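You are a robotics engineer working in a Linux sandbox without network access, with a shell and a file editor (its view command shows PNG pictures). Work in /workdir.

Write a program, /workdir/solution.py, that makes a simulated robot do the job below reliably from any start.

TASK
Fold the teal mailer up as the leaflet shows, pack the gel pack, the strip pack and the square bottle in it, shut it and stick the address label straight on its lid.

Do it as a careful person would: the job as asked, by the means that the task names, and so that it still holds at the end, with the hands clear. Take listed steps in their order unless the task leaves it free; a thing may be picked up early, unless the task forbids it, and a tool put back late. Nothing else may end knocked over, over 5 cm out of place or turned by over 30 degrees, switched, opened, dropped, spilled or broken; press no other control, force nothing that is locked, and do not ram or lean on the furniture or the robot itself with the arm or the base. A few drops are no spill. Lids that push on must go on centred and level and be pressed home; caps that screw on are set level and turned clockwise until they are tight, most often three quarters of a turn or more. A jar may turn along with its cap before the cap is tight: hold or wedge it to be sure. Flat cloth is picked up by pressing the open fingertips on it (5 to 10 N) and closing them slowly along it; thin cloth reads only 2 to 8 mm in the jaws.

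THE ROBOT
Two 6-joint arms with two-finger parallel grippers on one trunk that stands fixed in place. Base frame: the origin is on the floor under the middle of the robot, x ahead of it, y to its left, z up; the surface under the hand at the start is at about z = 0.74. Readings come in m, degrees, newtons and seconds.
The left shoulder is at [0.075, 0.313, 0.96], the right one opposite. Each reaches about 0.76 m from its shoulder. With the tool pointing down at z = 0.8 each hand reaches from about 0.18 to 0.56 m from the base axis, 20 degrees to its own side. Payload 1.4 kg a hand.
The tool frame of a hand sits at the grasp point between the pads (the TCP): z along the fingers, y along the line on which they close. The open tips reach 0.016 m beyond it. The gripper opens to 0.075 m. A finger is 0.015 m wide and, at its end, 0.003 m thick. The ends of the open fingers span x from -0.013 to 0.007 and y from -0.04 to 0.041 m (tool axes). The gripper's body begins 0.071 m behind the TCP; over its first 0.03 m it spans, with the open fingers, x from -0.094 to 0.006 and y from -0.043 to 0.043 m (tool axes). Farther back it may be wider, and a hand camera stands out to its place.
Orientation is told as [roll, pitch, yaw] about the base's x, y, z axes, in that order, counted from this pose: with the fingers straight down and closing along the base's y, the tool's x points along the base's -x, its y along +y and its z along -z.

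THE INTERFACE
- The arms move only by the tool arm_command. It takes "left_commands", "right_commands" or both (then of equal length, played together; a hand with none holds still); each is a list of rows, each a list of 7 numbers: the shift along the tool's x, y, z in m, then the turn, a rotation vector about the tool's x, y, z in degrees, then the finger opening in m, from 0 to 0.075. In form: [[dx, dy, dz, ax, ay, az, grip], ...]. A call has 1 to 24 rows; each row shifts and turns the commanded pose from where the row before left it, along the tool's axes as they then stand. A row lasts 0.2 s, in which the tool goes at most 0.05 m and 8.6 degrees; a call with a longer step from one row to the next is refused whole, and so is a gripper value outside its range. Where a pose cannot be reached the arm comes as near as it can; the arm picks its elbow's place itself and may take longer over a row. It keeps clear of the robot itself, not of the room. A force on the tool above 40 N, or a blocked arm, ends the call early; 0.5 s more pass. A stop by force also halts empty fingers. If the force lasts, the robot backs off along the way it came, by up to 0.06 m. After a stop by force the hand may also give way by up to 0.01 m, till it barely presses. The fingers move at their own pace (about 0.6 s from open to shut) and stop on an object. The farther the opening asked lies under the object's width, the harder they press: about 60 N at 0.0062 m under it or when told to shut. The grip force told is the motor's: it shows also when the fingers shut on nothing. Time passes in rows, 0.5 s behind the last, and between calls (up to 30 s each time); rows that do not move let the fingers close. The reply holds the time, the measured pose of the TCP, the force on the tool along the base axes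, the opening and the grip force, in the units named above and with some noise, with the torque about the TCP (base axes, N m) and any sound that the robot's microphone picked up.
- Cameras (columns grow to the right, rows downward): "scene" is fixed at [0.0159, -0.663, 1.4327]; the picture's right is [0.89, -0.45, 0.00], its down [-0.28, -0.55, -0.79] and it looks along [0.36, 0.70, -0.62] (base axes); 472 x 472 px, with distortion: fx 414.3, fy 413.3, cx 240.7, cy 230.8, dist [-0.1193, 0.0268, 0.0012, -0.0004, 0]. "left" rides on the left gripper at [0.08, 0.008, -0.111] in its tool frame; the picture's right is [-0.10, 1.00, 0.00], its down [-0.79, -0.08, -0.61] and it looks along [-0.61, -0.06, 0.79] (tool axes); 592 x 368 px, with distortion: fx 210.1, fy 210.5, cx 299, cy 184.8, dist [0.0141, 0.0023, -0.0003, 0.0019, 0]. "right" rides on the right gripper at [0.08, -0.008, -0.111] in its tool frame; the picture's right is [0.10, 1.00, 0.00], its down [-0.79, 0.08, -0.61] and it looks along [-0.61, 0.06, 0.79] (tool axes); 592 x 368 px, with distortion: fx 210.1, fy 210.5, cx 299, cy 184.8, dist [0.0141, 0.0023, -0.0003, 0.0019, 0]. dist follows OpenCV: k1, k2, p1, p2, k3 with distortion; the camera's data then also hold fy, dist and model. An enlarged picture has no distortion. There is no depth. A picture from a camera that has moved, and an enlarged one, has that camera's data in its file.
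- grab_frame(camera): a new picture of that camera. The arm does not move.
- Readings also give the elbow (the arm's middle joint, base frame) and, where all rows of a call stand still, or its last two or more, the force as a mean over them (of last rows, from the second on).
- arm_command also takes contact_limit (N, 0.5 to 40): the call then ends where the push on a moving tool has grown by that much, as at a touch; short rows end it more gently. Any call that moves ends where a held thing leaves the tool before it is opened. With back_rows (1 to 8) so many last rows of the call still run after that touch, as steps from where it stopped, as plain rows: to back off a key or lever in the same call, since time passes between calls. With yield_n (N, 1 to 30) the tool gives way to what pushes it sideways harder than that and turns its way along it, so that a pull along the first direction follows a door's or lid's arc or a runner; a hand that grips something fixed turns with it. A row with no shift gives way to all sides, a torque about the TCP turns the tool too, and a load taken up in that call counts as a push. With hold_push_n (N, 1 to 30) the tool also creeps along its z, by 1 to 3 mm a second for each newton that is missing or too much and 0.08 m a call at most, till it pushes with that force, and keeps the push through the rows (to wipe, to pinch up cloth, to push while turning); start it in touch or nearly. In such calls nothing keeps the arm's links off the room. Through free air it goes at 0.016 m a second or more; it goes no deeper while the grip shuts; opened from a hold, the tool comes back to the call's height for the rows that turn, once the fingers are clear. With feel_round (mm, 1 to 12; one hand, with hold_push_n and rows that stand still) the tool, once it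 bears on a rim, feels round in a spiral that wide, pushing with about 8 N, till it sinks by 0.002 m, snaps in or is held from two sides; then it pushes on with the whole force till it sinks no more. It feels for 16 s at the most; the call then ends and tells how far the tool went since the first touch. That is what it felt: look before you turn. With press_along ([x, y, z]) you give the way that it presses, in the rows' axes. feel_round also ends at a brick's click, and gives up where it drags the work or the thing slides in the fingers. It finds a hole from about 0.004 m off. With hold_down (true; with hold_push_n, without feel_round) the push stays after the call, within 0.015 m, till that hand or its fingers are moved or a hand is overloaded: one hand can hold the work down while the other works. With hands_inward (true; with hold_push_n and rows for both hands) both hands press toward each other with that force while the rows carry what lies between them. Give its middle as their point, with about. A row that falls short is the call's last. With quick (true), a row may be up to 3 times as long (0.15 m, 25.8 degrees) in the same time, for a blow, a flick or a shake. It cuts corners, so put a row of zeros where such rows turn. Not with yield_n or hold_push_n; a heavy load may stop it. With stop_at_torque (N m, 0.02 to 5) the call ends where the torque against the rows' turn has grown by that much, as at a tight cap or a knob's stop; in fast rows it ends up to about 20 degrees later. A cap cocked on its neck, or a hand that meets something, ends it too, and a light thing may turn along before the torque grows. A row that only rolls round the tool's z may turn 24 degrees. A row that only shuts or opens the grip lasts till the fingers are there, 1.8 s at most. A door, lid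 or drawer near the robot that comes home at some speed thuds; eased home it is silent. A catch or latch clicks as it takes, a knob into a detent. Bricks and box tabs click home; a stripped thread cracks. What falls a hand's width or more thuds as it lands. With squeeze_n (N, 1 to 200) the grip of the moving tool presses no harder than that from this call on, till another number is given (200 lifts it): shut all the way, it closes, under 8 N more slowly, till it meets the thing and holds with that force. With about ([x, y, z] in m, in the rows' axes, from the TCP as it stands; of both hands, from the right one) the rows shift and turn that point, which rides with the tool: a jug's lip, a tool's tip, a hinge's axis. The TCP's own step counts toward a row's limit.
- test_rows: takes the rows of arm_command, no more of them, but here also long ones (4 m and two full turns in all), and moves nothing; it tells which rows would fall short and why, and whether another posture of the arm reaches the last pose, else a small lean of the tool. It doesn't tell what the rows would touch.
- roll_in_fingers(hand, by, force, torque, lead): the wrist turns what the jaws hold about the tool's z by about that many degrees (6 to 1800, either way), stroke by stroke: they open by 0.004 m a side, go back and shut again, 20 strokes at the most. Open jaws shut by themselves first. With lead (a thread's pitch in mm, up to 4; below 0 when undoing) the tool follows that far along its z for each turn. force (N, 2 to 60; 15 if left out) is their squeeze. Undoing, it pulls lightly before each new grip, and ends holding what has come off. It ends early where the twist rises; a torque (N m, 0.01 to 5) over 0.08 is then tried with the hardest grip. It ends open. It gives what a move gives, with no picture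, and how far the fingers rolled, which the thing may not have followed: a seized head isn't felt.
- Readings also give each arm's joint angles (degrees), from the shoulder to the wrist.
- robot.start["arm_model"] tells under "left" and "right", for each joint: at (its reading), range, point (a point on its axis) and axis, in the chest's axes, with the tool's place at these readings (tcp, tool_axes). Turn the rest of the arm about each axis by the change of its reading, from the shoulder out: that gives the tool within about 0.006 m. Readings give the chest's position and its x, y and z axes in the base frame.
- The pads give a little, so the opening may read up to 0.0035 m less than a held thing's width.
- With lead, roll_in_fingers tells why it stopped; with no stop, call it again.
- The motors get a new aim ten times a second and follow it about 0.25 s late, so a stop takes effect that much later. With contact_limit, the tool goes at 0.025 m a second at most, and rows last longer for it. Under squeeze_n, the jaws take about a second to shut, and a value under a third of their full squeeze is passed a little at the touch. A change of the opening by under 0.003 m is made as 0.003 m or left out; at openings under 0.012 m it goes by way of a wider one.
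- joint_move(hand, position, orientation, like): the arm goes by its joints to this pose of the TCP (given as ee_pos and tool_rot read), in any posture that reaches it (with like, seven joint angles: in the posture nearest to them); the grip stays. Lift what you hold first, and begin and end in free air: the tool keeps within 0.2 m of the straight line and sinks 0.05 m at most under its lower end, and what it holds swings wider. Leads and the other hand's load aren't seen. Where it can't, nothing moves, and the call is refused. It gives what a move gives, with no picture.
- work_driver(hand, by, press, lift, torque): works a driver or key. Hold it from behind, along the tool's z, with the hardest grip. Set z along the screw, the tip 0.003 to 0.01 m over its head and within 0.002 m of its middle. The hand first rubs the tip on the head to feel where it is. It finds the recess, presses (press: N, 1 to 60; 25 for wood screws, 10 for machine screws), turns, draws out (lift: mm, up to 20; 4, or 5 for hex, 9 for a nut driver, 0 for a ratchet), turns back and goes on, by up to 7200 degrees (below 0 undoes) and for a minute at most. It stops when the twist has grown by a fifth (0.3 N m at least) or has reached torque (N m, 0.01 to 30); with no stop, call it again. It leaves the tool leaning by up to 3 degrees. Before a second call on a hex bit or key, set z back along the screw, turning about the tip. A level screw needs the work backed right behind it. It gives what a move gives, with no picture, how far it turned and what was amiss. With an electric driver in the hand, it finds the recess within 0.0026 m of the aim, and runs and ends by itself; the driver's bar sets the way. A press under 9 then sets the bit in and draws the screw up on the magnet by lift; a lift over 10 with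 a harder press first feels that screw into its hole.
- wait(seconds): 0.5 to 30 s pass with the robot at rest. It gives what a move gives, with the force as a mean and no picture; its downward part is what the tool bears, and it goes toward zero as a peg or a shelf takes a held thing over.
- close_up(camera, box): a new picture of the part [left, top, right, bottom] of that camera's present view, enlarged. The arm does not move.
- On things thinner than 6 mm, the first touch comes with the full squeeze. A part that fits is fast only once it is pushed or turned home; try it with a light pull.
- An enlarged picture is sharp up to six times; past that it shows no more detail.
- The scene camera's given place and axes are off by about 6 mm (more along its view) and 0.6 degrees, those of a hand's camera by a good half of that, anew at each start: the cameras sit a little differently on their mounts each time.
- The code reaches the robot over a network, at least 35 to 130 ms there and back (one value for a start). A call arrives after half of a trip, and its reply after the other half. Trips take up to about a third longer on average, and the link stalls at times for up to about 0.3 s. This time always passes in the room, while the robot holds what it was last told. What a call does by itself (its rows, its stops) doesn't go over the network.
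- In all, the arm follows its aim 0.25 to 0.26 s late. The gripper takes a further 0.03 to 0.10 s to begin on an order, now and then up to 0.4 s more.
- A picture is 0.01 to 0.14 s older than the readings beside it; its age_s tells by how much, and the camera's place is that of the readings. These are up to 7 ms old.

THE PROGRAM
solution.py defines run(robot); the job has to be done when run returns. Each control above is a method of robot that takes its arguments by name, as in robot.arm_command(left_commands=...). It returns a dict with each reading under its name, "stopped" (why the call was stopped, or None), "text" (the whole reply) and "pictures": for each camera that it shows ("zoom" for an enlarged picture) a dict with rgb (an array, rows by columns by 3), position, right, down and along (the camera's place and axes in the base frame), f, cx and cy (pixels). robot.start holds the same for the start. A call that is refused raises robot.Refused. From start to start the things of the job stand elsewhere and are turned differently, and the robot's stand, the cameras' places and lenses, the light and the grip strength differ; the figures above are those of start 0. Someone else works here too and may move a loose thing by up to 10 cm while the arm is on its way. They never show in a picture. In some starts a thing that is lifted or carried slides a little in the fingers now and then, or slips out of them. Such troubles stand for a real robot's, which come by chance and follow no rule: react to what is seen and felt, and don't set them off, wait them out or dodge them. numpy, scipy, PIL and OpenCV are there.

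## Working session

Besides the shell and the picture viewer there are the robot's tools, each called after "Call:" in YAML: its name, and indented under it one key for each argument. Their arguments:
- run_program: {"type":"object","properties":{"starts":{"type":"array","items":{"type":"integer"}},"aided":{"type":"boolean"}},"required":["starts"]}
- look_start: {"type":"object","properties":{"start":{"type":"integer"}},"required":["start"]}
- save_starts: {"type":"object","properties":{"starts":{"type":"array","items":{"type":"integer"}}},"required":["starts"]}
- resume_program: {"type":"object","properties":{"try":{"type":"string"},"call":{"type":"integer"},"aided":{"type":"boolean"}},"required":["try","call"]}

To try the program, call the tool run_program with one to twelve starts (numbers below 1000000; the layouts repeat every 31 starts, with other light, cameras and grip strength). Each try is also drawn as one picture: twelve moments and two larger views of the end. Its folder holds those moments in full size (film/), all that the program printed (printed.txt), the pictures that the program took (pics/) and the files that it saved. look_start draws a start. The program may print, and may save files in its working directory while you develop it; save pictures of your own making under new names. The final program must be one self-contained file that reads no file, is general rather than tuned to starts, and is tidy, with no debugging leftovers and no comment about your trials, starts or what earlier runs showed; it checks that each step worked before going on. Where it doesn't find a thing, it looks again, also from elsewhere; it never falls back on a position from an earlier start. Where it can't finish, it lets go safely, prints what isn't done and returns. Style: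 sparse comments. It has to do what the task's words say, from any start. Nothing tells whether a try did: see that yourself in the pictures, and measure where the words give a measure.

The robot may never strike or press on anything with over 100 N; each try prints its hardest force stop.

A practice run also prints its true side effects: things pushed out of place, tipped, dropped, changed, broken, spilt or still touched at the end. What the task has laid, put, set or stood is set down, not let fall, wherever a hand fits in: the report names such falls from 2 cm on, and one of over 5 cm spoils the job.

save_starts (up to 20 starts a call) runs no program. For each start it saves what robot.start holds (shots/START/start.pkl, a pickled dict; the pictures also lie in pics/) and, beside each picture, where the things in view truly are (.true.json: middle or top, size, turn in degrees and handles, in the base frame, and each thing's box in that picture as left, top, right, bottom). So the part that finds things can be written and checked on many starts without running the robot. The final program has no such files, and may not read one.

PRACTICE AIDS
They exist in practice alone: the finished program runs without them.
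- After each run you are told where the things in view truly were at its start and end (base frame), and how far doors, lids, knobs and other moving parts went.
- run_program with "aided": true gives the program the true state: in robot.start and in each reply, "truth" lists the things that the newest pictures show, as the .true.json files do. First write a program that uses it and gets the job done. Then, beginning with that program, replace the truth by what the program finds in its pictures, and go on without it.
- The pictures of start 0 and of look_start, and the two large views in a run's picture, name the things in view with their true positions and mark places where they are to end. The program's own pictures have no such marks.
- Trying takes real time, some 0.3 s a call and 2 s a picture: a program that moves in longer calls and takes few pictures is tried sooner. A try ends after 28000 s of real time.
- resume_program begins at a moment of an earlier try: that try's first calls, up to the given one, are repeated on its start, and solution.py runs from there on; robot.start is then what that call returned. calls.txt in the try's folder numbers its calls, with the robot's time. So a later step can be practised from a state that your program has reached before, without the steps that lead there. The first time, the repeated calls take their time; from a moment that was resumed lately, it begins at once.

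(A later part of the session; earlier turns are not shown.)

Call:
run_program:
  starts: [48,50,52,53,55,57,59,61,64,65,66,69]
  aided: true

```text
start 48: the program ran to its end; ended at 1003 s after 615 calls; force stops 0; side effects: none; picture: runs/120_start48/film.png
truly, at the start (base frame, m): teal mailer middle [0.384, -0.064, 0.741], turned -111.0 degrees; gel pack middle [0.361, 0.333, 0.748], turned 31.0 degrees; teal mailer inside top [0.388, -0.065, 0.743], turned -111.0 degrees; strip pack middle [0.286, 0.216, 0.748], turned -140.0 degrees; square bottle middle [0.498, 0.177, 0.755], turned 150.0 degrees; address label middle [0.521, -0.327, 0.815], turned -125.0 degrees; teal mailer left front ear middle [0.352, 0.077, 0.741], turned to -0.0 degrees (shut 90.0, open 0.0); teal mailer left inner wall middle [0.454, 0.115, 0.741], turned to 0.0 degrees (shut 90.0, open 0.0); teal mailer left wall top middle [0.443, 0.085, 0.741], turned to 0.0 degrees (shut 90.0, open 0.0); teal mailer right front ear middle [0.265, -0.144, 0.741], turned to -0.0 degrees (shut 90.0, open 0.0); teal mailer right outer wall middle [0.338, -0.182, 0.741], turned to -0.0 degrees (shut 90.0, open 0.0); teal mailer left outer wall middle [0.431, 0.055, 0.741], turned to -0.0 degrees (shut 90.0, open 0.0); teal mailer right wall top middle [0.326, -0.212, 0.741], turned to 0.0 degrees (shut 90.0, open 0.0); teal mailer front wall middle [0.307, -0.033, 0.741], turned to 0.0 degrees (shut 90.0, open 0.0); teal mailer right inner wall middle [0.315, -0.242, 0.741], turned to 0.0 degrees (shut 90.0, open 0.0); teal mailer right back ear middle [0.417, -0.204, 0.741], turned to 0.0 degrees (shut 90.0, open 0.0)
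truly, at the end (base frame, m): teal mailer middle [0.389, -0.003, 0.741], turned -83.0 degrees; address label middle [0.39, -0.027, 0.799], turned -84.0 degrees; teal mailer right wall top middle [0.401, -0.098, 0.8], turned to 89.7 degrees (shut 90.0, open 0.0); teal mailer right front ear middle [0.37, -0.101, 0.769], turned to 89.5 degrees (shut 90.0, open 0.0); teal mailer left wall top middle [0.378, 0.091, 0.8], turned to 88.8 degrees (shut 90.0, open 0.0); teal mailer right outer wall middle [0.401, -0.101, 0.771], turned to 89.5 degrees (shut 90.0, open 0.0); teal mailer right inner wall middle [0.4, -0.094, 0.771], turned to 89.6 degrees (shut 90.0, open 0.0); teal mailer left front ear middle [0.347, 0.087, 0.769], turned to 89.5 degrees (shut 90.0, open 0.0); teal mailer left outer wall middle [0.377, 0.094, 0.771], turned to 89.5 degrees (shut 90.0, open 0.0); teal mailer left inner wall middle [0.378, 0.087, 0.771], turned to 90.5 degrees (shut 90.0, open 0.0); teal mailer left lid wing middle [0.38, 0.078, 0.777], turned to 103.3 degrees (shut 90.0, open 0.0); label feeder middle [0.551, -0.348, 0.777], turned -125.0 degrees; teal mailer front wall middle [0.335, -0.01, 0.77], turned to 89.3 degrees (shut 90.0, open 0.0); teal mailer tuck flap middle [0.338, -0.01, 0.769], turned to 88.1 degrees (shut 90.0, open 0.0); teal mailer lid middle [0.39, -0.003, 0.797], turned to 91.4 degrees (shut 90.0, open 0.0); teal mailer back wall middle [0.442, 0.003, 0.771], turned to 91.1 degrees (shut 90.0, open 0.0)
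truly, parts that move: teal mailer left front ear turns from 90 (shut) to 0 (open) degrees: -0 at the start, -54.9 to 155.9 on the way, 89.5 at the end; teal mailer left inner wall turns from 90 (shut) to 0 (open) degrees: 0 at the start, 0 to 107.7 on the way, 90.5 at the end; teal mailer left wall top turns from 90 (shut) to 0 (open) degrees: 0 at the start, 0 to 98.6 on the way, 88.8 at the end; teal mailer right front ear turns from 90 (shut) to 0 (open) degrees: -0 at the start, -54.9 to 138.4 on the way, 89.5 at the end; teal mailer right outer wall turns from 90 (shut) to 0 (open) degrees: -0 at the start, -0 to 90.5 on the way, 89.5 at the end; teal mailer left outer wall turns from 90 (shut) to 0 (open) degrees: -0 at the start, -0 to 90.5 on the way, 89.5 at the end; teal mailer right wall top turns from 90 (shut) to 0 (open) degrees: 0 at the start, 0 to 98.6 on the way, 89.7 at the end; teal mailer front wall turns from 90 (shut) to 0 (open) degrees: 0 at the start, 0 to 155.3 on the way, 89.3 at the end
The mailer is folded, packed, shut and labelled.

start 50: the program ran to its end; ended at 917 s after 596 calls; force stops 0; side effects: none; picture: runs/120_start50/film.png
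truly, at the start (base frame, m): teal mailer middle [0.42, -0.015, 0.741], turned -103.0 degrees; gel pack middle [0.636, 0.212, 0.748], turned -163.0 degrees; teal mailer inside top [0.424, -0.016, 0.743], turned -103.0 degrees; strip pack middle [0.453, 0.272, 0.748], turned -94.0 degrees; square bottle middle [0.378, 0.226, 0.755], turned -90.0 degrees; address label middle [0.64, -0.417, 0.815], turned -112.0 degrees; teal mailer left front ear middle [0.368, 0.119, 0.741], turned to -0.0 degrees (shut 90.0, open 0.0); teal mailer right front ear middle [0.314, -0.112, 0.741], turned to -0.0 degrees (shut 90.0, open 0.0); teal mailer left inner wall middle [0.464, 0.171, 0.741], turned to 0.0 degrees (shut 90.0, open 0.0); teal mailer left wall top middle [0.457, 0.14, 0.741], turned to 0.0 degrees (shut 90.0, open 0.0); teal mailer right outer wall middle [0.391, -0.14, 0.741], turned to -0.0 degrees (shut 90.0, open 0.0); teal mailer left outer wall middle [0.449, 0.109, 0.741], turned to -0.0 degrees (shut 90.0, open 0.0); teal mailer right wall top middle [0.384, -0.171, 0.741], turned to 0.0 degrees (shut 90.0, open 0.0); teal mailer right inner wall middle [0.376, -0.202, 0.741], turned to 0.0 degrees (shut 90.0, open 0.0); teal mailer front wall middle [0.34, 0.003, 0.741], turned to 0.0 degrees (shut 90.0, open 0.0); teal mailer right back ear middle [0.473, -0.15, 0.741], turned to 0.0 degrees (shut 90.0, open 0.0)
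truly, at the end (base frame, m): teal mailer middle [0.381, -0.013, 0.741], turned -92.0 degrees; gel pack middle [0.379, 0.011, 0.751], turned 87.0 degrees; strip pack middle [0.379, 0.01, 0.768], turned -93.0 degrees; square bottle middle [0.388, -0.061, 0.758], turned 176.0 degrees; address label middle [0.64, -0.417, 0.815], turned -112.0 degrees; teal mailer right wall top middle [0.378, -0.108, 0.799], turned to 91.7 degrees (shut 90.0, open 0.0); teal mailer right lid wing middle [0.376, -0.095, 0.814], turned to 103.2 degrees (shut 90.0, open 0.0); teal mailer left wall top middle [0.384, 0.082, 0.799], turned to 91.6 degrees (shut 90.0, open 0.0); teal mailer left lid wing middle [0.381, 0.069, 0.814], turned to 103.3 degrees (shut 90.0, open 0.0); teal mailer right outer wall middle [0.377, -0.111, 0.771], turned to 89.5 degrees (shut 90.0, open 0.0); teal mailer left front ear middle [0.354, 0.083, 0.769], turned to 89.5 degrees (shut 90.0, open 0.0); teal mailer left outer wall middle [0.384, 0.086, 0.771], turned to 89.5 degrees (shut 90.0, open 0.0); teal mailer left inner wall middle [0.384, 0.078, 0.771], turned to 87.7 degrees (shut 90.0, open 0.0); teal mailer tuck flap middle [0.324, -0.011, 0.854], turned to 50.5 degrees (shut 90.0, open 0.0); teal mailer lid middle [0.391, -0.013, 0.83], turned to 53.2 degrees (shut 90.0, open 0.0); teal mailer front wall middle [0.327, -0.011, 0.77], turned to 91.0 degrees (shut 90.0, open 0.0)
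truly, parts that move: teal mailer left front ear turns from 90 (shut) to 0 (open) degrees: -0 at the start, -50 to 136 on the way, 89.5 at the end; teal mailer right front ear turns from 90 (shut) to 0 (open) degrees: -0 at the start, -50 to 140.3 on the way, 89.5 at the end; teal mailer left inner wall turns from 90 (shut) to 0 (open) degrees: 0 at the start, 0 to 108.4 on the way, 87.7 at the end; teal mailer left wall top turns from 90 (shut) to 0 (open) degrees: 0 at the start, 0 to 99.4 on the way, 91.6 at the end; teal mailer right outer wall turns from 90 (shut) to 0 (open) degrees: -0 at the start, -0.5 to 90.5 on the way, 89.5 at the end; teal mailer left outer wall turns from 90 (shut) to 0 (open) degrees: -0 at the start, -0 to 90.5 on the way, 89.5 at the end; teal mailer right wall top turns from 90 (shut) to 0 (open) degrees: 0 at the start, 0 to 98.3 on the way, 91.7 at the end; teal mailer right inner wall turns from 90 (shut) to 0 (open) degrees: 0 at the start, 0 to 110.5 on the way, 87.6 at the end
Stopped: the lid does not go down. Not done: see that it is shut, stick the label straight.

start 52: the program ran to its end; ended at 486 s after 313 calls; force stops 0; side effects: none; picture: runs/120_start52/film.png
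truly, at the start (base frame, m): teal mailer middle [0.379, 0.04, 0.741], turned -90.0 degrees; gel pack middle [0.576, 0.207, 0.748], turned 174.0 degrees; teal mailer inside top [0.383, 0.04, 0.743], turned -90.0 degrees; strip pack middle [0.293, 0.217, 0.75], turned -175.0 degrees; square bottle middle [0.369, 0.342, 0.755], turned -138.0 degrees; address label middle [0.517, -0.312, 0.815], turned -79.0 degrees; teal mailer right front ear middle [0.298, -0.079, 0.741], turned to -0.0 degrees (shut 90.0, open 0.0); teal mailer right outer wall middle [0.379, -0.087, 0.741], turned to -0.0 degrees (shut 90.0, open 0.0); teal mailer right wall top middle [0.38, -0.12, 0.741], turned to 0.0 degrees (shut 90.0, open 0.0); teal mailer right inner wall middle [0.38, -0.152, 0.741], turned to 0.0 degrees (shut 90.0, open 0.0); teal mailer left wall top middle [0.379, 0.2, 0.741], turned to 0.0 degrees (shut 90.0, open 0.0); teal mailer left inner wall middle [0.379, 0.232, 0.741], turned to 0.0 degrees (shut 90.0, open 0.0); teal mailer left front ear middle [0.297, 0.159, 0.741], turned to -0.0 degrees (shut 90.0, open 0.0); teal mailer left outer wall middle [0.379, 0.168, 0.741], turned to -0.0 degrees (shut 90.0, open 0.0); teal mailer front wall middle [0.296, 0.04, 0.741], turned to 0.0 degrees (shut 90.0, open 0.0); teal mailer right back ear middle [0.461, -0.078, 0.741], turned to 0.0 degrees (shut 90.0, open 0.0)
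truly, at the end (base frame, m): teal mailer middle [0.328, 0.091, 0.741], turned -62.0 degrees; gel pack middle [0.486, 0.391, 0.748], turned -179.0 degrees; teal mailer inside top [0.332, 0.092, 0.743], turned -62.0 degrees; strip pack middle [0.314, 0.507, 0.748], turned -178.0 degrees; square bottle middle [0.443, 0.514, 0.755], turned -150.0 degrees; address label middle [0.517, -0.312, 0.815], turned -79.0 degrees; teal mailer left lid wing middle [0.346, 0.222, 0.85], turned to -0.5 degrees (shut 90.0, open 0.0); teal mailer left back ear middle [0.326, 0.224, 0.768], turned to -0.7 degrees (shut 90.0, open 0.0); teal mailer tuck flap middle [0.409, 0.133, 0.926], turned to -0.0 degrees (shut 90.0, open 0.0); teal mailer left inner wall middle [0.239, 0.261, 0.742], turned to 0.0 degrees (shut 90.0, open 0.0); teal mailer left wall top middle [0.254, 0.232, 0.742], turned to -0.0 degrees (shut 90.0, open 0.0); teal mailer lid middle [0.396, 0.126, 0.85], turned to 0.7 degrees (shut 90.0, open 0.0); teal mailer left outer wall middle [0.269, 0.204, 0.742], turned to 0.1 degrees (shut 90.0, open 0.0); teal mailer left front ear middle [0.218, 0.165, 0.769], turned to -22.6 degrees (shut 90.0, open 0.0); teal mailer back wall middle [0.381, 0.118, 0.77], turned to 78.1 degrees (shut 90.0, open 0.0); teal mailer front wall middle [0.28, 0.066, 0.77], turned to 90.7 degrees (shut 90.0, open 0.0)
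truly, parts that move: teal mailer right front ear turns from 90 (shut) to 0 (open) degrees: -0 at the start, -55.7 to 134.3 on the way, 77 at the end; teal mailer right outer wall turns from 90 (shut) to 0 (open) degrees: -0 at the start, -0 to 8.9 on the way, 0.7 at the end; teal mailer right wall top turns from 90 (shut) to 0 (open) degrees: 0 at the start, 0 to 82.5 on the way, 49.8 at the end; teal mailer right inner wall turns from 90 (shut) to 0 (open) degrees: 0 at the start, 0 to 14.4 on the way, 1.4 at the end; teal mailer left wall top turns from 90 (shut) to 0 (open) degrees: 0 at the start, 0 to 0 on the way, -0 at the end; teal mailer left inner wall turns from 90 (shut) to 0 (open) degrees: 0 at the start, 0 to 0 on the way, 0 at the end; teal mailer left front ear turns from 90 (shut) to 0 (open) degrees: -0 at the start, -55.7 to -0 on the way, -22.6 at the end; teal mailer left outer wall turns from 90 (shut) to 0 (open) degrees: -0 at the start, -0 to 1.7 on the way, 0.1 at the end
Stopped: a side strip does not come up. Not done: fold the side walls, pack, fold the lid in, see that it is shut, stick the label straight.

start 53: the program ran to its end; ended at 863 s after 568 calls; force stops 0; side effects: none; picture: runs/120_start53/film.png
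truly, at the start (base frame, m): teal mailer middle [0.406, -0.006, 0.741], turned -63.0 degrees; gel pack middle [0.612, 0.219, 0.748], turned 176.0 degrees; teal mailer inside top [0.41, -0.004, 0.743], turned -63.0 degrees; strip pack middle [0.462, 0.296, 0.748], turned 81.0 degrees; square bottle middle [0.6, 0.128, 0.758], turned -22.0 degrees; address label middle [0.552, -0.405, 0.815], turned -105.0 degrees; teal mailer front wall middle [0.333, -0.044, 0.741], turned to 0.0 degrees (shut 90.0, open 0.0); teal mailer right front ear middle [0.388, -0.149, 0.741], turned to -0.0 degrees (shut 90.0, open 0.0); teal mailer right outer wall middle [0.464, -0.119, 0.741], turned to -0.0 degrees (shut 90.0, open 0.0); manifold lid middle [0.343, 0.724, 0.765], turned -90.0 degrees; teal mailer left front ear middle [0.279, 0.062, 0.741], turned to -0.0 degrees (shut 90.0, open 0.0); teal mailer right wall top middle [0.479, -0.148, 0.741], turned to 0.0 degrees (shut 90.0, open 0.0); teal mailer right inner wall middle [0.494, -0.176, 0.741], turned to 0.0 degrees (shut 90.0, open 0.0); teal mailer left outer wall middle [0.348, 0.108, 0.741], turned to -0.0 degrees (shut 90.0, open 0.0); teal mailer back wall middle [0.48, 0.032, 0.741], turned to -0.0 degrees (shut 90.0, open 0.0); teal mailer right back ear middle [0.533, -0.074, 0.741], turned to 0.0 degrees (shut 90.0, open 0.0)
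truly, at the end (base frame, m): teal mailer middle [0.381, -0.015, 0.741], turned -93.0 degrees; gel pack middle [0.376, 0.005, 0.751], turned 88.0 degrees; strip pack middle [0.376, 0.008, 0.768], turned 87.0 degrees; square bottle middle [0.387, -0.065, 0.758], turned -4.0 degrees; address label middle [0.552, -0.405, 0.815], turned -105.0 degrees; teal mailer right wall top middle [0.375, -0.11, 0.8], turned to 82.9 degrees (shut 90.0, open 0.0); teal mailer right lid wing middle [0.373, -0.097, 0.813], turned to 103.2 degrees (shut 90.0, open 0.0); teal mailer left wall top middle [0.386, 0.08, 0.8], turned to 90.4 degrees (shut 90.0, open 0.0); teal mailer left lid wing middle [0.383, 0.067, 0.814], turned to 103.3 degrees (shut 90.0, open 0.0); teal mailer right outer wall middle [0.375, -0.114, 0.771], turned to 89.6 degrees (shut 90.0, open 0.0); teal mailer left front ear middle [0.356, 0.081, 0.769], turned to 89.5 degrees (shut 90.0, open 0.0); teal mailer left outer wall middle [0.386, 0.083, 0.771], turned to 89.5 degrees (shut 90.0, open 0.0); teal mailer left inner wall middle [0.386, 0.076, 0.771], turned to 88.9 degrees (shut 90.0, open 0.0); teal mailer tuck flap middle [0.323, -0.012, 0.855], turned to 48.4 degrees (shut 90.0, open 0.0); teal mailer lid middle [0.391, -0.016, 0.83], turned to 53.2 degrees (shut 90.0, open 0.0); teal mailer front wall middle [0.327, -0.012, 0.77], turned to 90.9 degrees (shut 90.0, open 0.0)
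truly, parts that move: teal mailer front wall turns from 90 (shut) to 0 (open) degrees: 0 at the start, 0 to 154.2 on the way, 90.9 at the end; teal mailer right front ear turns from 90 (shut) to 0 (open) degrees: -0 at the start, -51.1 to 138.7 on the way, 89.5 at the end; teal mailer right outer wall turns from 90 (shut) to 0 (open) degrees: -0 at the start, -0.2 to 90.5 on the way, 89.6 at the end; teal mailer left front ear turns from 90 (shut) to 0 (open) degrees: -0 at the start, -51.1 to 155.5 on the way, 89.5 at the end; teal mailer right wall top turns from 90 (shut) to 0 (open) degrees: 0 at the start, 0 to 99.1 on the way, 82.9 at the end; teal mailer right inner wall turns from 90 (shut) to 0 (open) degrees: 0 at the start, 0 to 103.9 on the way, 96.3 at the end; teal mailer left outer wall turns from 90 (shut) to 0 (open) degrees: -0 at the start, -0 to 90.5 on the way, 89.5 at the end; teal mailer back wall turns from 90 (shut) to 0 (open) degrees: -0 at the start, -1.4 to 134.4 on the way, 91.3 at the end
Stopped: the lid does not go down. Not done: see that it is shut, stick the label straight.

start 55: the program ran to its end; ended at 959 s after 594 calls; force stops 0; side effects: wj label is still touched; wj label does not stay where it was left; picture: runs/120_start55/film.png
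truly, at the start (base frame, m): teal mailer middle [0.427, 0.038, 0.741], turned -126.0 degrees; gel pack middle [0.556, 0.283, 0.748], turned 134.0 degrees; teal mailer inside top [0.43, 0.036, 0.743], turned -126.0 degrees; strip pack middle [0.37, 0.262, 0.748], turned -16.0 degrees; square bottle middle [0.329, 0.394, 0.755], turned 168.0 degrees; address label middle [0.37, -0.389, 0.815], turned -109.0 degrees; teal mailer right front ear middle [0.291, -0.011, 0.741], turned to -0.0 degrees (shut 90.0, open 0.0); teal mailer right wall top middle [0.334, -0.092, 0.741], turned to 0.0 degrees (shut 90.0, open 0.0); teal mailer right outer wall middle [0.353, -0.066, 0.741], turned to -0.0 degrees (shut 90.0, open 0.0); teal mailer right inner wall middle [0.315, -0.118, 0.741], turned to 0.0 degrees (shut 90.0, open 0.0); manifold lid middle [0.343, 0.724, 0.765], turned -90.0 degrees; teal mailer front wall middle [0.36, 0.086, 0.741], turned to 0.0 degrees (shut 90.0, open 0.0); teal mailer right back ear middle [0.424, -0.106, 0.741], turned to 0.0 degrees (shut 90.0, open 0.0); teal mailer back wall middle [0.494, -0.01, 0.741], turned to -0.0 degrees (shut 90.0, open 0.0); stopcock holder middle [0.45, 0.74, 0.748], turned -90.0 degrees; teal mailer right lid wing middle [0.498, -0.146, 0.741], turned to 0.0 degrees (shut 90.0, open 0.0)
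truly, at the end (base frame, m): teal mailer middle [0.421, 0.005, 0.741], turned -72.0 degrees; address label middle [0.305, -0.261, 0.915], turned -134.0 degrees; label feeder middle [0.406, -0.402, 0.777], turned -109.0 degrees; teal mailer left wall top middle [0.392, 0.096, 0.799], turned to 92.6 degrees (shut 90.0, open 0.0); teal mailer left outer wall middle [0.391, 0.099, 0.771], turned to 89.5 degrees (shut 90.0, open 0.0); teal mailer left front ear middle [0.363, 0.087, 0.769], turned to 89.5 degrees (shut 90.0, open 0.0); teal mailer right wall top middle [0.451, -0.085, 0.799], turned to 90.5 degrees (shut 90.0, open 0.0); teal mailer left inner wall middle [0.393, 0.092, 0.771], turned to 86.6 degrees (shut 90.0, open 0.0); teal mailer left lid wing middle [0.397, 0.084, 0.777], turned to 103.3 degrees (shut 90.0, open 0.0); teal mailer right outer wall middle [0.452, -0.088, 0.771], turned to 89.5 degrees (shut 90.0, open 0.0); teal mailer right inner wall middle [0.449, -0.082, 0.771], turned to 88.8 degrees (shut 90.0, open 0.0); teal mailer front wall middle [0.37, -0.011, 0.77], turned to 89.8 degrees (shut 90.0, open 0.0); teal mailer tuck flap middle [0.373, -0.01, 0.77], turned to 88.0 degrees (shut 90.0, open 0.0); teal mailer lid middle [0.422, 0.006, 0.798], turned to 91.5 degrees (shut 90.0, open 0.0); teal mailer back wall middle [0.472, 0.022, 0.771], turned to 90.6 degrees (shut 90.0, open 0.0)
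truly, parts that move: teal mailer right front ear turns from 90 (shut) to 0 (open) degrees: -0 at the start, -54.8 to 138.9 on the way, 89.5 at the end; teal mailer right wall top turns from 90 (shut) to 0 (open) degrees: 0 at the start, 0 to 98.9 on the way, 90.5 at the end; teal mailer right outer wall turns from 90 (shut) to 0 (open) degrees: -0 at the start, -0.1 to 90.5 on the way, 89.5 at the end; teal mailer right inner wall turns from 90 (shut) to 0 (open) degrees: 0 at the start, 0 to 110.3 on the way, 88.8 at the end; teal mailer front wall turns from 90 (shut) to 0 (open) degrees: 0 at the start, 0 to 155.3 on the way, 89.8 at the end; teal mailer right back ear turns from 90 (shut) to 0 (open) degrees: 0 at the start, -1.3 to 151.1 on the way, 89.5 at the end; teal mailer back wall turns from 90 (shut) to 0 (open) degrees: -0 at the start, -1.5 to 135.9 on the way, 90.6 at the end; teal mailer right lid wing turns from 90 (shut) to 0 (open) degrees: 0 at the start, 0 to 172 on the way, 103.2 at the end
Stopped: the address label is not to be seen. Not done: stick the label straight.

start 57: the program ran to its end; ended at 974 s after 607 calls; force stops 0; side effects: none; picture: runs/120_start57/film.png
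truly, at the start (base frame, m): teal mailer middle [0.443, -0.138, 0.741], turned -111.0 degrees; gel pack middle [0.52, 0.215, 0.748], turned -84.0 degrees; teal mailer inside top [0.447, -0.139, 0.743], turned -111.0 degrees; strip pack middle [0.389, 0.116, 0.748], turned 103.0 degrees; square bottle middle [0.392, 0.224, 0.755], turned 127.0 degrees; address label middle [0.438, -0.522, 0.815], turned -100.0 degrees; teal mailer right front ear middle [0.324, -0.219, 0.741], turned to -0.0 degrees (shut 90.0, open 0.0); teal mailer front wall middle [0.366, -0.108, 0.741], turned to 0.0 degrees (shut 90.0, open 0.0); teal mailer right outer wall middle [0.397, -0.257, 0.741], turned to -0.0 degrees (shut 90.0, open 0.0); teal mailer right wall top middle [0.386, -0.287, 0.741], turned to 0.0 degrees (shut 90.0, open 0.0); teal mailer right inner wall middle [0.374, -0.317, 0.741], turned to 0.0 degrees (shut 90.0, open 0.0); teal mailer right back ear middle [0.477, -0.278, 0.741], turned to 0.0 degrees (shut 90.0, open 0.0); teal mailer back wall middle [0.521, -0.168, 0.741], turned to -0.0 degrees (shut 90.0, open 0.0); manifold lid middle [0.393, 0.624, 0.765], turned -90.0 degrees; teal mailer left front ear middle [0.409, 0.002, 0.741], turned to -0.0 degrees (shut 90.0, open 0.0); teal mailer left outer wall middle [0.489, -0.019, 0.741], turned to -0.0 degrees (shut 90.0, open 0.0)
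truly, at the end (base frame, m): teal mailer middle [0.415, -0.008, 0.741], turned -77.0 degrees; address label middle [0.418, -0.029, 0.799], turned -77.0 degrees; teal mailer left wall top middle [0.393, 0.085, 0.8], turned to 81.2 degrees (shut 90.0, open 0.0); teal mailer right front ear middle [0.407, -0.107, 0.769], turned to 89.5 degrees (shut 90.0, open 0.0); teal mailer right wall top middle [0.437, -0.1, 0.799], turned to 91.5 degrees (shut 90.0, open 0.0); teal mailer left front ear middle [0.363, 0.078, 0.769], turned to 89.5 degrees (shut 90.0, open 0.0); teal mailer left outer wall middle [0.392, 0.088, 0.771], turned to 89.6 degrees (shut 90.0, open 0.0); teal mailer left inner wall middle [0.394, 0.081, 0.772], turned to 98.0 degrees (shut 90.0, open 0.0); teal mailer left lid wing middle [0.397, 0.072, 0.777], turned to 103.2 degrees (shut 90.0, open 0.0); teal mailer right outer wall middle [0.438, -0.104, 0.771], turned to 89.5 degrees (shut 90.0, open 0.0); teal mailer right inner wall middle [0.436, -0.097, 0.771], turned to 87.8 degrees (shut 90.0, open 0.0); teal mailer front wall middle [0.362, -0.02, 0.77], turned to 89.2 degrees (shut 90.0, open 0.0); teal mailer tuck flap middle [0.365, -0.02, 0.769], turned to 88.2 degrees (shut 90.0, open 0.0); label feeder middle [0.474, -0.529, 0.777], turned -100.0 degrees; teal mailer lid middle [0.416, -0.008, 0.797], turned to 91.3 degrees (shut 90.0, open 0.0); teal mailer back wall middle [0.467, 0.005, 0.771], turned to 91.2 degrees (shut 90.0, open 0.0)
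truly, parts that move: teal mailer right front ear turns from 90 (shut) to 0 (open) degrees: -0 at the start, -51.4 to 143 on the way, 89.5 at the end; teal mailer front wall turns from 90 (shut) to 0 (open) degrees: 0 at the start, 0 to 154.3 on the way, 89.2 at the end; teal mailer right outer wall turns from 90 (shut) to 0 (open) degrees: -0 at the start, -0 to 90.5 on the way, 89.5 at the end; teal mailer right wall top turns from 90 (shut) to 0 (open) degrees: 0 at the start, 0 to 98.9 on the way, 91.5 at the end; teal mailer right inner wall turns from 90 (shut) to 0 (open) degrees: 0 at the start, 0 to 99.4 on the way, 87.8 at the end; teal mailer right back ear turns from 90 (shut) to 0 (open) degrees: 0 at the start, 0 to 146.8 on the way, 89.5 at the end; teal mailer back wall turns from 90 (shut) to 0 (open) degrees: -0 at the start, -1.2 to 130.8 on the way, 91.2 at the end; teal mailer left front ear turns from 90 (shut) to 0 (open) degrees: -0 at the start, -51.4 to 163.7 on the way, 89.5 at the end
The mailer is folded, packed, shut and labelled.

start 59: the program ran to its end; ended at 1094 s after 701 calls; force stops 0; side effects: none; picture: runs/120_start59/film.png
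truly, at the start (base frame, m): teal mailer middle [0.467, -0.074, 0.741], turned -111.0 degrees; gel pack middle [0.601, 0.28, 0.748], turned -142.0 degrees; teal mailer inside top [0.47, -0.075, 0.743], turned -111.0 degrees; strip pack middle [0.696, 0.176, 0.748], turned 2.0 degrees; square bottle middle [0.422, 0.23, 0.755], turned 117.0 degrees; address label middle [0.462, -0.451, 0.815], turned -75.0 degrees; manifold lid middle [0.443, 0.674, 0.765], turned -90.0 degrees; teal mailer right front ear middle [0.347, -0.154, 0.741], turned to -0.0 degrees (shut 90.0, open 0.0); teal mailer right outer wall middle [0.42, -0.192, 0.741], turned to -0.0 degrees (shut 90.0, open 0.0); teal mailer right wall top middle [0.409, -0.223, 0.741], turned to 0.0 degrees (shut 90.0, open 0.0); teal mailer front wall middle [0.389, -0.044, 0.741], turned to 0.0 degrees (shut 90.0, open 0.0); teal mailer right inner wall middle [0.397, -0.252, 0.741], turned to 0.0 degrees (shut 90.0, open 0.0); teal mailer right back ear middle [0.5, -0.214, 0.741], turned to 0.0 degrees (shut 90.0, open 0.0); stopcock holder middle [0.55, 0.69, 0.748], turned -90.0 degrees; teal mailer back wall middle [0.544, -0.104, 0.741], turned to -0.0 degrees (shut 90.0, open 0.0); teal mailer left front ear middle [0.433, 0.067, 0.741], turned to -0.0 degrees (shut 90.0, open 0.0)
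truly, at the end (base frame, m): teal mailer middle [0.417, -0.003, 0.741], turned -80.0 degrees; address label middle [0.418, -0.024, 0.799], turned -79.0 degrees; teal mailer left wall top middle [0.4, 0.091, 0.8], turned to 89.3 degrees (shut 90.0, open 0.0); teal mailer right wall top middle [0.433, -0.097, 0.8], turned to 87.3 degrees (shut 90.0, open 0.0); teal mailer right front ear middle [0.403, -0.102, 0.769], turned to 89.5 degrees (shut 90.0, open 0.0); teal mailer left front ear middle [0.37, 0.085, 0.769], turned to 89.5 degrees (shut 90.0, open 0.0); teal mailer left outer wall middle [0.399, 0.094, 0.771], turned to 89.5 degrees (shut 90.0, open 0.0); teal mailer left inner wall middle [0.401, 0.087, 0.771], turned to 90.0 degrees (shut 90.0, open 0.0); teal mailer left lid wing middle [0.403, 0.078, 0.777], turned to 103.2 degrees (shut 90.0, open 0.0); teal mailer right outer wall middle [0.434, -0.1, 0.771], turned to 89.5 degrees (shut 90.0, open 0.0); teal mailer right inner wall middle [0.433, -0.093, 0.771], turned to 92.0 degrees (shut 90.0, open 0.0); label feeder middle [0.498, -0.442, 0.777], turned -75.0 degrees; teal mailer front wall middle [0.363, -0.013, 0.77], turned to 89.3 degrees (shut 90.0, open 0.0); teal mailer tuck flap middle [0.366, -0.012, 0.769], turned to 88.1 degrees (shut 90.0, open 0.0); teal mailer lid middle [0.417, -0.003, 0.797], turned to 91.4 degrees (shut 90.0, open 0.0); teal mailer back wall middle [0.469, 0.006, 0.771], turned to 91.1 degrees (shut 90.0, open 0.0)
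truly, parts that move: teal mailer right front ear turns from 90 (shut) to 0 (open) degrees: -0 at the start, -54.4 to 144.1 on the way, 89.5 at the end; teal mailer right outer wall turns from 90 (shut) to 0 (open) degrees: -0 at the start, -0 to 90.5 on the way, 89.5 at the end; teal mailer right wall top turns from 90 (shut) to 0 (open) degrees: 0 at the start, 0 to 99.1 on the way, 87.3 at the end; teal mailer front wall turns from 90 (shut) to 0 (open) degrees: 0 at the start, 0 to 155.2 on the way, 89.3 at the end; teal mailer right inner wall turns from 90 (shut) to 0 (open) degrees: 0 at the start, 0 to 109.5 on the way, 92 at the end; teal mailer right back ear turns from 90 (shut) to 0 (open) degrees: 0 at the start, -1 to 147.6 on the way, 89.5 at the end; teal mailer back wall turns from 90 (shut) to 0 (open) degrees: -0 at the start, -0.6 to 135.1 on the way, 91.1 at the end; teal mailer left front ear turns from 90 (shut) to 0 (open) degrees: -0 at the start, -54.4 to 141.3 on the way, 89.5 at the end
The mailer is folded, packed, shut and labelled.

start 61: the program ran to its end; ended at 1036 s after 638 calls; force stops 0; side effects: none; picture: runs/120_start61/film.png
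truly, at the start (base frame, m): teal mailer middle [0.457, 0.144, 0.741], turned -93.0 degrees; gel pack middle [0.734, 0.261, 0.748], turned 111.0 degrees; teal mailer inside top [0.461, 0.144, 0.743], turned -93.0 degrees; strip pack middle [0.564, 0.393, 0.748], turned 165.0 degrees; square bottle middle [0.43, 0.452, 0.755], turned -5.0 degrees; address label middle [0.48, -0.3, 0.815], turned -75.0 degrees; teal mailer right front ear middle [0.369, 0.03, 0.741], turned to -0.0 degrees (shut 90.0, open 0.0); teal mailer right wall top middle [0.449, -0.016, 0.741], turned to 0.0 degrees (shut 90.0, open 0.0); teal mailer right inner wall middle [0.447, -0.047, 0.741], turned to 0.0 degrees (shut 90.0, open 0.0); teal mailer right outer wall middle [0.451, 0.017, 0.741], turned to -0.0 degrees (shut 90.0, open 0.0); teal mailer front wall middle [0.375, 0.148, 0.741], turned to -0.0 degrees (shut 90.0, open 0.0); teal mailer right back ear middle [0.533, 0.021, 0.741], turned to 0.0 degrees (shut 90.0, open 0.0); manifold lid middle [0.443, 0.824, 0.765], turned -90.0 degrees; teal mailer left front ear middle [0.382, 0.267, 0.741], turned to -0.0 degrees (shut 90.0, open 0.0); teal mailer back wall middle [0.54, 0.139, 0.741], turned to -0.0 degrees (shut 90.0, open 0.0); teal mailer left inner wall middle [0.468, 0.335, 0.741], turned to 0.0 degrees (shut 90.0, open 0.0)
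truly, at the end (base frame, m): teal mailer middle [0.396, -0.016, 0.741], turned -89.0 degrees; address label middle [0.397, -0.038, 0.799], turned -88.0 degrees; teal mailer right wall top middle [0.398, -0.111, 0.8], turned to 81.1 degrees (shut 90.0, open 0.0); teal mailer right front ear middle [0.367, -0.112, 0.769], turned to 89.5 degrees (shut 90.0, open 0.0); teal mailer left wall top middle [0.395, 0.079, 0.8], turned to 84.3 degrees (shut 90.0, open 0.0); teal mailer right outer wall middle [0.398, -0.114, 0.771], turned to 89.6 degrees (shut 90.0, open 0.0); teal mailer left front ear middle [0.364, 0.079, 0.769], turned to 89.5 degrees (shut 90.0, open 0.0); teal mailer right inner wall middle [0.398, -0.107, 0.772], turned to 98.1 degrees (shut 90.0, open 0.0); teal mailer left outer wall middle [0.395, 0.083, 0.771], turned to 89.5 degrees (shut 90.0, open 0.0); label feeder middle [0.516, -0.29, 0.777], turned -75.0 degrees; teal mailer left inner wall middle [0.395, 0.076, 0.772], turned to 94.9 degrees (shut 90.0, open 0.0); teal mailer left lid wing middle [0.396, 0.066, 0.777], turned to 103.3 degrees (shut 90.0, open 0.0); teal mailer front wall middle [0.342, -0.017, 0.77], turned to 89.2 degrees (shut 90.0, open 0.0); teal mailer lid middle [0.397, -0.016, 0.797], turned to 91.4 degrees (shut 90.0, open 0.0); teal mailer tuck flap middle [0.345, -0.017, 0.769], turned to 88.2 degrees (shut 90.0, open 0.0); teal mailer back wall middle [0.45, -0.015, 0.771], turned to 91.2 degrees (shut 90.0, open 0.0)
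truly, parts that move: teal mailer right front ear turns from 90 (shut) to 0 (open) degrees: -0 at the start, -52 to 139.4 on the way, 89.5 at the end; teal mailer right wall top turns from 90 (shut) to 0 (open) degrees: 0 at the start, 0 to 98.1 on the way, 81.1 at the end; teal mailer right inner wall turns from 90 (shut) to 0 (open) degrees: 0 at the start, 0 to 109 on the way, 98.1 at the end; teal mailer right outer wall turns from 90 (shut) to 0 (open) degrees: -0 at the start, -0.1 to 90.4 on the way, 89.6 at the end; teal mailer front wall turns from 90 (shut) to 0 (open) degrees: -0 at the start, -0.1 to 154.4 on the way, 89.2 at the end; teal mailer right back ear turns from 90 (shut) to 0 (open) degrees: 0 at the start, -0.6 to 146.6 on the way, 89.5 at the end; teal mailer left front ear turns from 90 (shut) to 0 (open) degrees: -0 at the start, -52 to 144.7 on the way, 89.5 at the end; teal mailer back wall turns from 90 (shut) to 0 (open) degrees: -0 at the start, -0.7 to 134.5 on the way, 91.2 at the end
The mailer is folded, packed, shut and labelled.

start 64: the program ran to its end; ended at 991 s after 665 calls; force stops 0; side effects: none; picture: runs/120_start64/film.png
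truly, at the start (base frame, m): teal mailer middle [0.463, 0.005, 0.741], turned -92.0 degrees; gel pack middle [0.575, 0.401, 0.748], turned 18.0 degrees; teal mailer inside top [0.467, 0.005, 0.743], turned -92.0 degrees; strip pack middle [0.446, 0.375, 0.748], turned 92.0 degrees; square bottle middle [0.378, 0.274, 0.755], turned 161.0 degrees; address label middle [0.491, -0.381, 0.815], turned -102.0 degrees; label feeder middle [0.528, -0.389, 0.777], turned -102.0 degrees; teal mailer left front ear middle [0.385, 0.126, 0.741], turned to -0.0 degrees (shut 90.0, open 0.0); teal mailer left inner wall middle [0.469, 0.196, 0.741], turned to 0.0 degrees (shut 90.0, open 0.0); teal mailer left wall top middle [0.468, 0.165, 0.741], turned to 0.0 degrees (shut 90.0, open 0.0); teal mailer left outer wall middle [0.467, 0.132, 0.741], turned to -0.0 degrees (shut 90.0, open 0.0); teal mailer right inner wall middle [0.458, -0.187, 0.741], turned to 0.0 degrees (shut 90.0, open 0.0); teal mailer front wall middle [0.381, 0.007, 0.741], turned to 0.0 degrees (shut 90.0, open 0.0); teal mailer right wall top middle [0.459, -0.155, 0.741], turned to 0.0 degrees (shut 90.0, open 0.0); teal mailer left back ear middle [0.548, 0.121, 0.741], turned to 0.0 degrees (shut 90.0, open 0.0); teal mailer right front ear middle [0.378, -0.111, 0.741], turned to -0.0 degrees (shut 90.0, open 0.0)
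truly, at the end (base frame, m): teal mailer middle [0.404, -0.004, 0.741], turned -82.0 degrees; address label middle [0.407, -0.026, 0.8], turned -82.0 degrees; teal mailer right wall top middle [0.418, -0.098, 0.8], turned to 84.4 degrees (shut 90.0, open 0.0); teal mailer left wall top middle [0.391, 0.091, 0.8], turned to 85.9 degrees (shut 90.0, open 0.0); teal mailer right front ear middle [0.387, -0.102, 0.769], turned to 89.5 degrees (shut 90.0, open 0.0); teal mailer right outer wall middle [0.418, -0.101, 0.771], turned to 89.5 degrees (shut 90.0, open 0.0); teal mailer left front ear middle [0.36, 0.086, 0.769], turned to 89.5 degrees (shut 90.0, open 0.0); teal mailer left outer wall middle [0.39, 0.094, 0.771], turned to 89.5 degrees (shut 90.0, open 0.0); teal mailer right inner wall middle [0.417, -0.094, 0.772], turned to 94.9 degrees (shut 90.0, open 0.0); teal mailer left inner wall middle [0.391, 0.087, 0.772], turned to 93.4 degrees (shut 90.0, open 0.0); teal mailer left lid wing middle [0.393, 0.078, 0.777], turned to 103.3 degrees (shut 90.0, open 0.0); label feeder middle [0.528, -0.389, 0.777], turned -102.0 degrees; teal mailer front wall middle [0.35, -0.011, 0.77], turned to 89.3 degrees (shut 90.0, open 0.0); teal mailer tuck flap middle [0.353, -0.011, 0.769], turned to 88.2 degrees (shut 90.0, open 0.0); teal mailer lid middle [0.405, -0.004, 0.797], turned to 91.4 degrees (shut 90.0, open 0.0); teal mailer back wall middle [0.457, 0.004, 0.771], turned to 91.2 degrees (shut 90.0, open 0.0)
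truly, parts that move: teal mailer left front ear turns from 90 (shut) to 0 (open) degrees: -0 at the start, -51.3 to 157.3 on the way, 89.5 at the end; teal mailer left inner wall turns from 90 (shut) to 0 (open) degrees: 0 at the start, 0 to 107.4 on the way, 93.4 at the end; teal mailer left wall top turns from 90 (shut) to 0 (open) degrees: 0 at the start, 0 to 99.5 on the way, 85.9 at the end; teal mailer left outer wall turns from 90 (shut) to 0 (open) degrees: -0 at the start, -0 to 90.5 on the way, 89.5 at the end; teal mailer right inner wall turns from 90 (shut) to 0 (open) degrees: 0 at the start, 0 to 108.2 on the way, 94.9 at the end; teal mailer front wall turns from 90 (shut) to 0 (open) degrees: 0 at the start, 0 to 154.2 on the way, 89.3 at the end; teal mailer right wall top turns from 90 (shut) to 0 (open) degrees: 0 at the start, 0 to 99.3 on the way, 84.4 at the end; teal mailer left back ear turns from 90 (shut) to 0 (open) degrees: 0 at the start, -1.1 to 147 on the way, 89.5 at the end
The mailer is folded, packed, shut and labelled.

start 65: the program ran to its end; ended at 955 s after 632 calls; force stops 1, the hardest at 40 N; side effects: none; picture: runs/120_start65/film.png
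truly, at the start (base frame, m): teal mailer middle [0.478, -0.064, 0.742], turned 23.0 degrees; gel pack middle [0.409, 0.28, 0.748], turned -32.0 degrees; teal mailer inside top [0.476, -0.061, 0.743], turned 23.0 degrees; strip pack middle [0.644, 0.337, 0.748], turned -155.0 degrees; square bottle middle [0.592, 0.223, 0.755], turned -140.0 degrees; address label middle [0.584, -0.293, 0.815], turned -78.0 degrees; teal mailer left front ear middle [0.4, -0.185, 0.742], turned to -0.0 degrees (shut 90.0, open 0.0); teal mailer left inner wall middle [0.301, -0.139, 0.742], turned to -0.0 degrees (shut 90.0, open 0.0); manifold lid middle [0.393, 0.774, 0.765], turned -90.0 degrees; teal mailer left wall top middle [0.331, -0.126, 0.742], turned to -0.0 degrees (shut 90.0, open 0.0); teal mailer left outer wall middle [0.36, -0.114, 0.742], turned to -0.0 degrees (shut 90.0, open 0.0); teal mailer tuck flap middle [0.384, 0.159, 0.741], turned to 0.0 degrees (shut 90.0, open 0.0); label feeder middle [0.62, -0.285, 0.777], turned -78.0 degrees; teal mailer front wall middle [0.51, -0.14, 0.742], turned to -0.0 degrees (shut 90.0, open 0.0); stopcock holder middle [0.5, 0.79, 0.748], turned -90.0 degrees
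truly, at the end (base frame, m): teal mailer middle [0.393, -0.014, 0.741], turned -85.0 degrees; address label middle [0.394, -0.039, 0.799], turned -85.0 degrees; teal mailer right wall top middle [0.401, -0.109, 0.8], turned to 80.9 degrees (shut 90.0, open 0.0); teal mailer right front ear middle [0.371, -0.112, 0.769], turned to 89.5 degrees (shut 90.0, open 0.0); teal mailer left wall top middle [0.385, 0.081, 0.8], turned to 90.2 degrees (shut 90.0, open 0.0); teal mailer right outer wall middle [0.401, -0.112, 0.771], turned to 89.6 degrees (shut 90.0, open 0.0); teal mailer right inner wall middle [0.401, -0.105, 0.772], turned to 98.3 degrees (shut 90.0, open 0.0); teal mailer left front ear middle [0.354, 0.078, 0.769], turned to 89.5 degrees (shut 90.0, open 0.0); teal mailer left outer wall middle [0.385, 0.084, 0.771], turned to 89.5 degrees (shut 90.0, open 0.0); teal mailer left inner wall middle [0.385, 0.077, 0.771], turned to 89.1 degrees (shut 90.0, open 0.0); teal mailer left lid wing middle [0.387, 0.068, 0.777], turned to 103.2 degrees (shut 90.0, open 0.0); teal mailer front wall middle [0.339, -0.019, 0.77], turned to 89.2 degrees (shut 90.0, open 0.0); teal mailer tuck flap middle [0.342, -0.019, 0.769], turned to 88.2 degrees (shut 90.0, open 0.0); teal mailer lid middle [0.393, -0.014, 0.797], turned to 91.4 degrees (shut 90.0, open 0.0); teal mailer back wall middle [0.446, -0.01, 0.771], turned to 91.2 degrees (shut 90.0, open 0.0); label feeder middle [0.62, -0.285, 0.777], turned -78.0 degrees
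truly, parts that move: teal mailer left front ear turns from 90 (shut) to 0 (open) degrees: -0 at the start, -53.5 to 153.6 on the way, 89.5 at the end; teal mailer left inner wall turns from 90 (shut) to 0 (open) degrees: -0 at the start, -0 to 105.9 on the way, 89.1 at the end; teal mailer left wall top turns from 90 (shut) to 0 (open) degrees: -0 at the start, -0 to 98.9 on the way, 90.2 at the end; teal mailer left outer wall turns from 90 (shut) to 0 (open) degrees: -0 at the start, -0 to 90.5 on the way, 89.5 at the end; teal mailer tuck flap turns from 90 (shut) to 0 (open) degrees: 0 at the start, -0.2 to 113.1 on the way, 88.2 at the end; teal mailer front wall turns from 90 (shut) to 0 (open) degrees: -0 at the start, -0 to 154.9 on the way, 89.2 at the end; teal mailer lid turns from 90 (shut) to 0 (open) degrees: 0 at the start, -2.8 to 91.5 on the way, 91.4 at the end; teal mailer left lid wing turns from 90 (shut) to 0 (open) degrees: -0 at the start, -0.1 to 172 on the way, 103.2 at the end
The mailer is folded, packed, shut and labelled.

start 66: the program ran to its end; ended at 954 s after 624 calls; force stops 0; side effects: none; picture: runs/120_start66/film.png
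truly, at the start (base frame, m): teal mailer middle [0.367, -0.011, 0.741], turned -109.0 degrees; gel pack middle [0.449, 0.292, 0.748], turned -144.0 degrees; teal mailer inside top [0.371, -0.012, 0.743], turned -109.0 degrees; strip pack middle [0.58, 0.221, 0.748], turned 51.0 degrees; square bottle middle [0.372, 0.397, 0.755], turned -44.0 degrees; address label middle [0.366, -0.377, 0.815], turned -80.0 degrees; teal mailer right outer wall middle [0.325, -0.131, 0.741], turned to -0.0 degrees (shut 90.0, open 0.0); teal mailer right front ear middle [0.251, -0.096, 0.741], turned to -0.0 degrees (shut 90.0, open 0.0); teal mailer right wall top middle [0.314, -0.162, 0.741], turned to 0.0 degrees (shut 90.0, open 0.0); teal mailer left front ear middle [0.329, 0.128, 0.741], turned to -0.0 degrees (shut 90.0, open 0.0); teal mailer front wall middle [0.289, 0.016, 0.741], turned to 0.0 degrees (shut 90.0, open 0.0); teal mailer right back ear middle [0.405, -0.15, 0.741], turned to 0.0 degrees (shut 90.0, open 0.0); teal mailer right inner wall middle [0.304, -0.192, 0.741], turned to 0.0 degrees (shut 90.0, open 0.0); teal mailer left inner wall middle [0.43, 0.17, 0.741], turned to 0.0 degrees (shut 90.0, open 0.0); teal mailer back wall middle [0.445, -0.038, 0.741], turned to -0.0 degrees (shut 90.0, open 0.0); teal mailer left wall top middle [0.42, 0.14, 0.741], turned to 0.0 degrees (shut 90.0, open 0.0)
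truly, at the end (base frame, m): teal mailer middle [0.403, -0.013, 0.741], turned -79.0 degrees; address label middle [0.406, -0.035, 0.799], turned -80.0 degrees; label feeder middle [0.402, -0.37, 0.777], turned -79.0 degrees; teal mailer right wall top middle [0.421, -0.107, 0.8], turned to 87.0 degrees (shut 90.0, open 0.0); teal mailer right front ear middle [0.391, -0.113, 0.769], turned to 89.5 degrees (shut 90.0, open 0.0); teal mailer left wall top middle [0.384, 0.08, 0.8], turned to 80.7 degrees (shut 90.0, open 0.0); teal mailer right outer wall middle [0.422, -0.11, 0.771], turned to 89.5 degrees (shut 90.0, open 0.0); teal mailer right inner wall middle [0.421, -0.103, 0.771], turned to 92.3 degrees (shut 90.0, open 0.0); teal mailer left front ear middle [0.354, 0.074, 0.769], turned to 89.5 degrees (shut 90.0, open 0.0); teal mailer left outer wall middle [0.384, 0.083, 0.771], turned to 89.6 degrees (shut 90.0, open 0.0); teal mailer left inner wall middle [0.385, 0.076, 0.772], turned to 98.5 degrees (shut 90.0, open 0.0); teal mailer left lid wing middle [0.388, 0.067, 0.777], turned to 103.2 degrees (shut 90.0, open 0.0); teal mailer front wall middle [0.349, -0.024, 0.77], turned to 89.3 degrees (shut 90.0, open 0.0); teal mailer tuck flap middle [0.352, -0.023, 0.769], turned to 88.1 degrees (shut 90.0, open 0.0); teal mailer lid middle [0.403, -0.013, 0.797], turned to 91.4 degrees (shut 90.0, open 0.0); teal mailer back wall middle [0.455, -0.003, 0.771], turned to 91.1 degrees (shut 90.0, open 0.0)
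truly, parts that move: teal mailer right outer wall turns from 90 (shut) to 0 (open) degrees: -0 at the start, -0 to 90.5 on the way, 89.5 at the end; teal mailer right front ear turns from 90 (shut) to 0 (open) degrees: -0 at the start, -51.7 to 139.5 on the way, 89.5 at the end; teal mailer right wall top turns from 90 (shut) to 0 (open) degrees: 0 at the start, 0 to 99.1 on the way, 87 at the end; teal mailer left front ear turns from 90 (shut) to 0 (open) degrees: -0 at the start, -51.7 to 161.7 on the way, 89.5 at the end; teal mailer front wall turns from 90 (shut) to 0 (open) degrees: 0 at the start, 0 to 154.4 on the way, 89.3 at the end; teal mailer right back ear turns from 90 (shut) to 0 (open) degrees: 0 at the start, 0 to 148.5 on the way, 89.5 at the end; teal mailer right inner wall turns from 90 (shut) to 0 (open) degrees: 0 at the start, 0 to 108 on the way, 92.3 at the end; teal mailer left inner wall turns from 90 (shut) to 0 (open) degrees: 0 at the start, 0 to 106.9 on the way, 98.5 at the end
The mailer is folded, packed, shut and labelled.

start 69: the program ran to its end; ended at 1027 s after 629 calls; force stops 0; side effects: none; picture: runs/120_start69/film.png
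truly, at the start (base frame, m): teal mailer middle [0.366, -0.105, 0.742], turned -28.0 degrees; gel pack middle [0.497, 0.347, 0.748], turned 65.0 degrees; teal mailer inside top [0.368, -0.102, 0.743], turned -28.0 degrees; strip pack middle [0.275, 0.154, 0.748], turned 10.0 degrees; square bottle middle [0.325, 0.263, 0.755], turned 125.0 degrees; address label middle [0.476, -0.406, 0.815], turned -72.0 degrees; teal mailer front wall middle [0.328, -0.179, 0.742], turned to -0.0 degrees (shut 90.0, open 0.0); teal mailer left front ear middle [0.223, -0.122, 0.742], turned to -0.0 degrees (shut 90.0, open 0.0); teal mailer left outer wall middle [0.254, -0.046, 0.742], turned to -0.1 degrees (shut 90.0, open 0.0); teal mailer left wall top middle [0.225, -0.03, 0.742], turned to -0.0 degrees (shut 90.0, open 0.0); teal mailer back wall middle [0.405, -0.032, 0.742], turned to -0.1 degrees (shut 90.0, open 0.0); teal mailer left back ear middle [0.3, 0.022, 0.742], turned to -0.0 degrees (shut 90.0, open 0.0); teal mailer left inner wall middle [0.197, -0.016, 0.741], turned to -0.0 degrees (shut 90.0, open 0.0); teal mailer right front ear middle [0.433, -0.233, 0.742], turned to -0.0 degrees (shut 90.0, open 0.0); teal mailer right outer wall middle [0.479, -0.165, 0.742], turned to -0.0 degrees (shut 90.0, open 0.0); teal mailer left lid wing middle [0.348, 0.091, 0.742], turned to 0.0 degrees (shut 90.0, open 0.0)
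truly, at the end (base frame, m): teal mailer middle [0.421, -0.013, 0.741], turned -76.0 degrees; address label middle [0.423, -0.033, 0.799], turned -75.0 degrees; teal mailer left wall top middle [0.398, 0.079, 0.8], turned to 90.5 degrees (shut 90.0, open 0.0); teal mailer left outer wall middle [0.397, 0.082, 0.771], turned to 89.5 degrees (shut 90.0, open 0.0); teal mailer left front ear middle [0.368, 0.071, 0.769], turned to 89.5 degrees (shut 90.0, open 0.0); teal mailer right front ear middle [0.415, -0.113, 0.769], turned to 89.5 degrees (shut 90.0, open 0.0); teal mailer right wall top middle [0.445, -0.106, 0.8], turned to 87.5 degrees (shut 90.0, open 0.0); teal mailer left inner wall middle [0.399, 0.075, 0.771], turned to 88.8 degrees (shut 90.0, open 0.0); teal mailer left lid wing middle [0.402, 0.067, 0.777], turned to 103.3 degrees (shut 90.0, open 0.0); label feeder middle [0.512, -0.395, 0.777], turned -72.0 degrees; teal mailer right outer wall middle [0.445, -0.109, 0.771], turned to 89.5 degrees (shut 90.0, open 0.0); teal mailer right inner wall middle [0.444, -0.102, 0.771], turned to 91.8 degrees (shut 90.0, open 0.0); teal mailer front wall middle [0.369, -0.027, 0.77], turned to 89.3 degrees (shut 90.0, open 0.0); teal mailer tuck flap middle [0.372, -0.026, 0.769], turned to 88.1 degrees (shut 90.0, open 0.0); teal mailer lid middle [0.422, -0.013, 0.797], turned to 91.4 degrees (shut 90.0, open 0.0); teal mailer back wall middle [0.473, 0.0, 0.771], turned to 91.1 degrees (shut 90.0, open 0.0)
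truly, parts that move: teal mailer front wall turns from 90 (shut) to 0 (open) degrees: -0 at the start, -0 to 153.8 on the way, 89.3 at the end; teal mailer left front ear turns from 90 (shut) to 0 (open) degrees: -0 at the start, -49.7 to 151.5 on the way, 89.5 at the end; teal mailer left outer wall turns from 90 (shut) to 0 (open) degrees: -0.1 at the start, -0.1 to 90.5 on the way, 89.5 at the end; teal mailer left wall top turns from 90 (shut) to 0 (open) degrees: -0 at the start, -0 to 99.4 on the way, 90.5 at the end; teal mailer back wall turns from 90 (shut) to 0 (open) degrees: -0.1 at the start, -0.9 to 133.6 on the way, 91.1 at the end; teal mailer left back ear turns from 90 (shut) to 0 (open) degrees: -0 at the start, -0.1 to 149.2 on the way, 89.5 at the end; teal mailer left inner wall turns from 90 (shut) to 0 (open) degrees: -0 at the start, -0 to 105.9 on the way, 88.8 at the end; teal mailer right front ear turns from 90 (shut) to 0 (open) degrees: -0 at the start, -49.7 to 141.1 on the way, 89.5 at the end
The mailer is folded, packed, shut and labelled.
```

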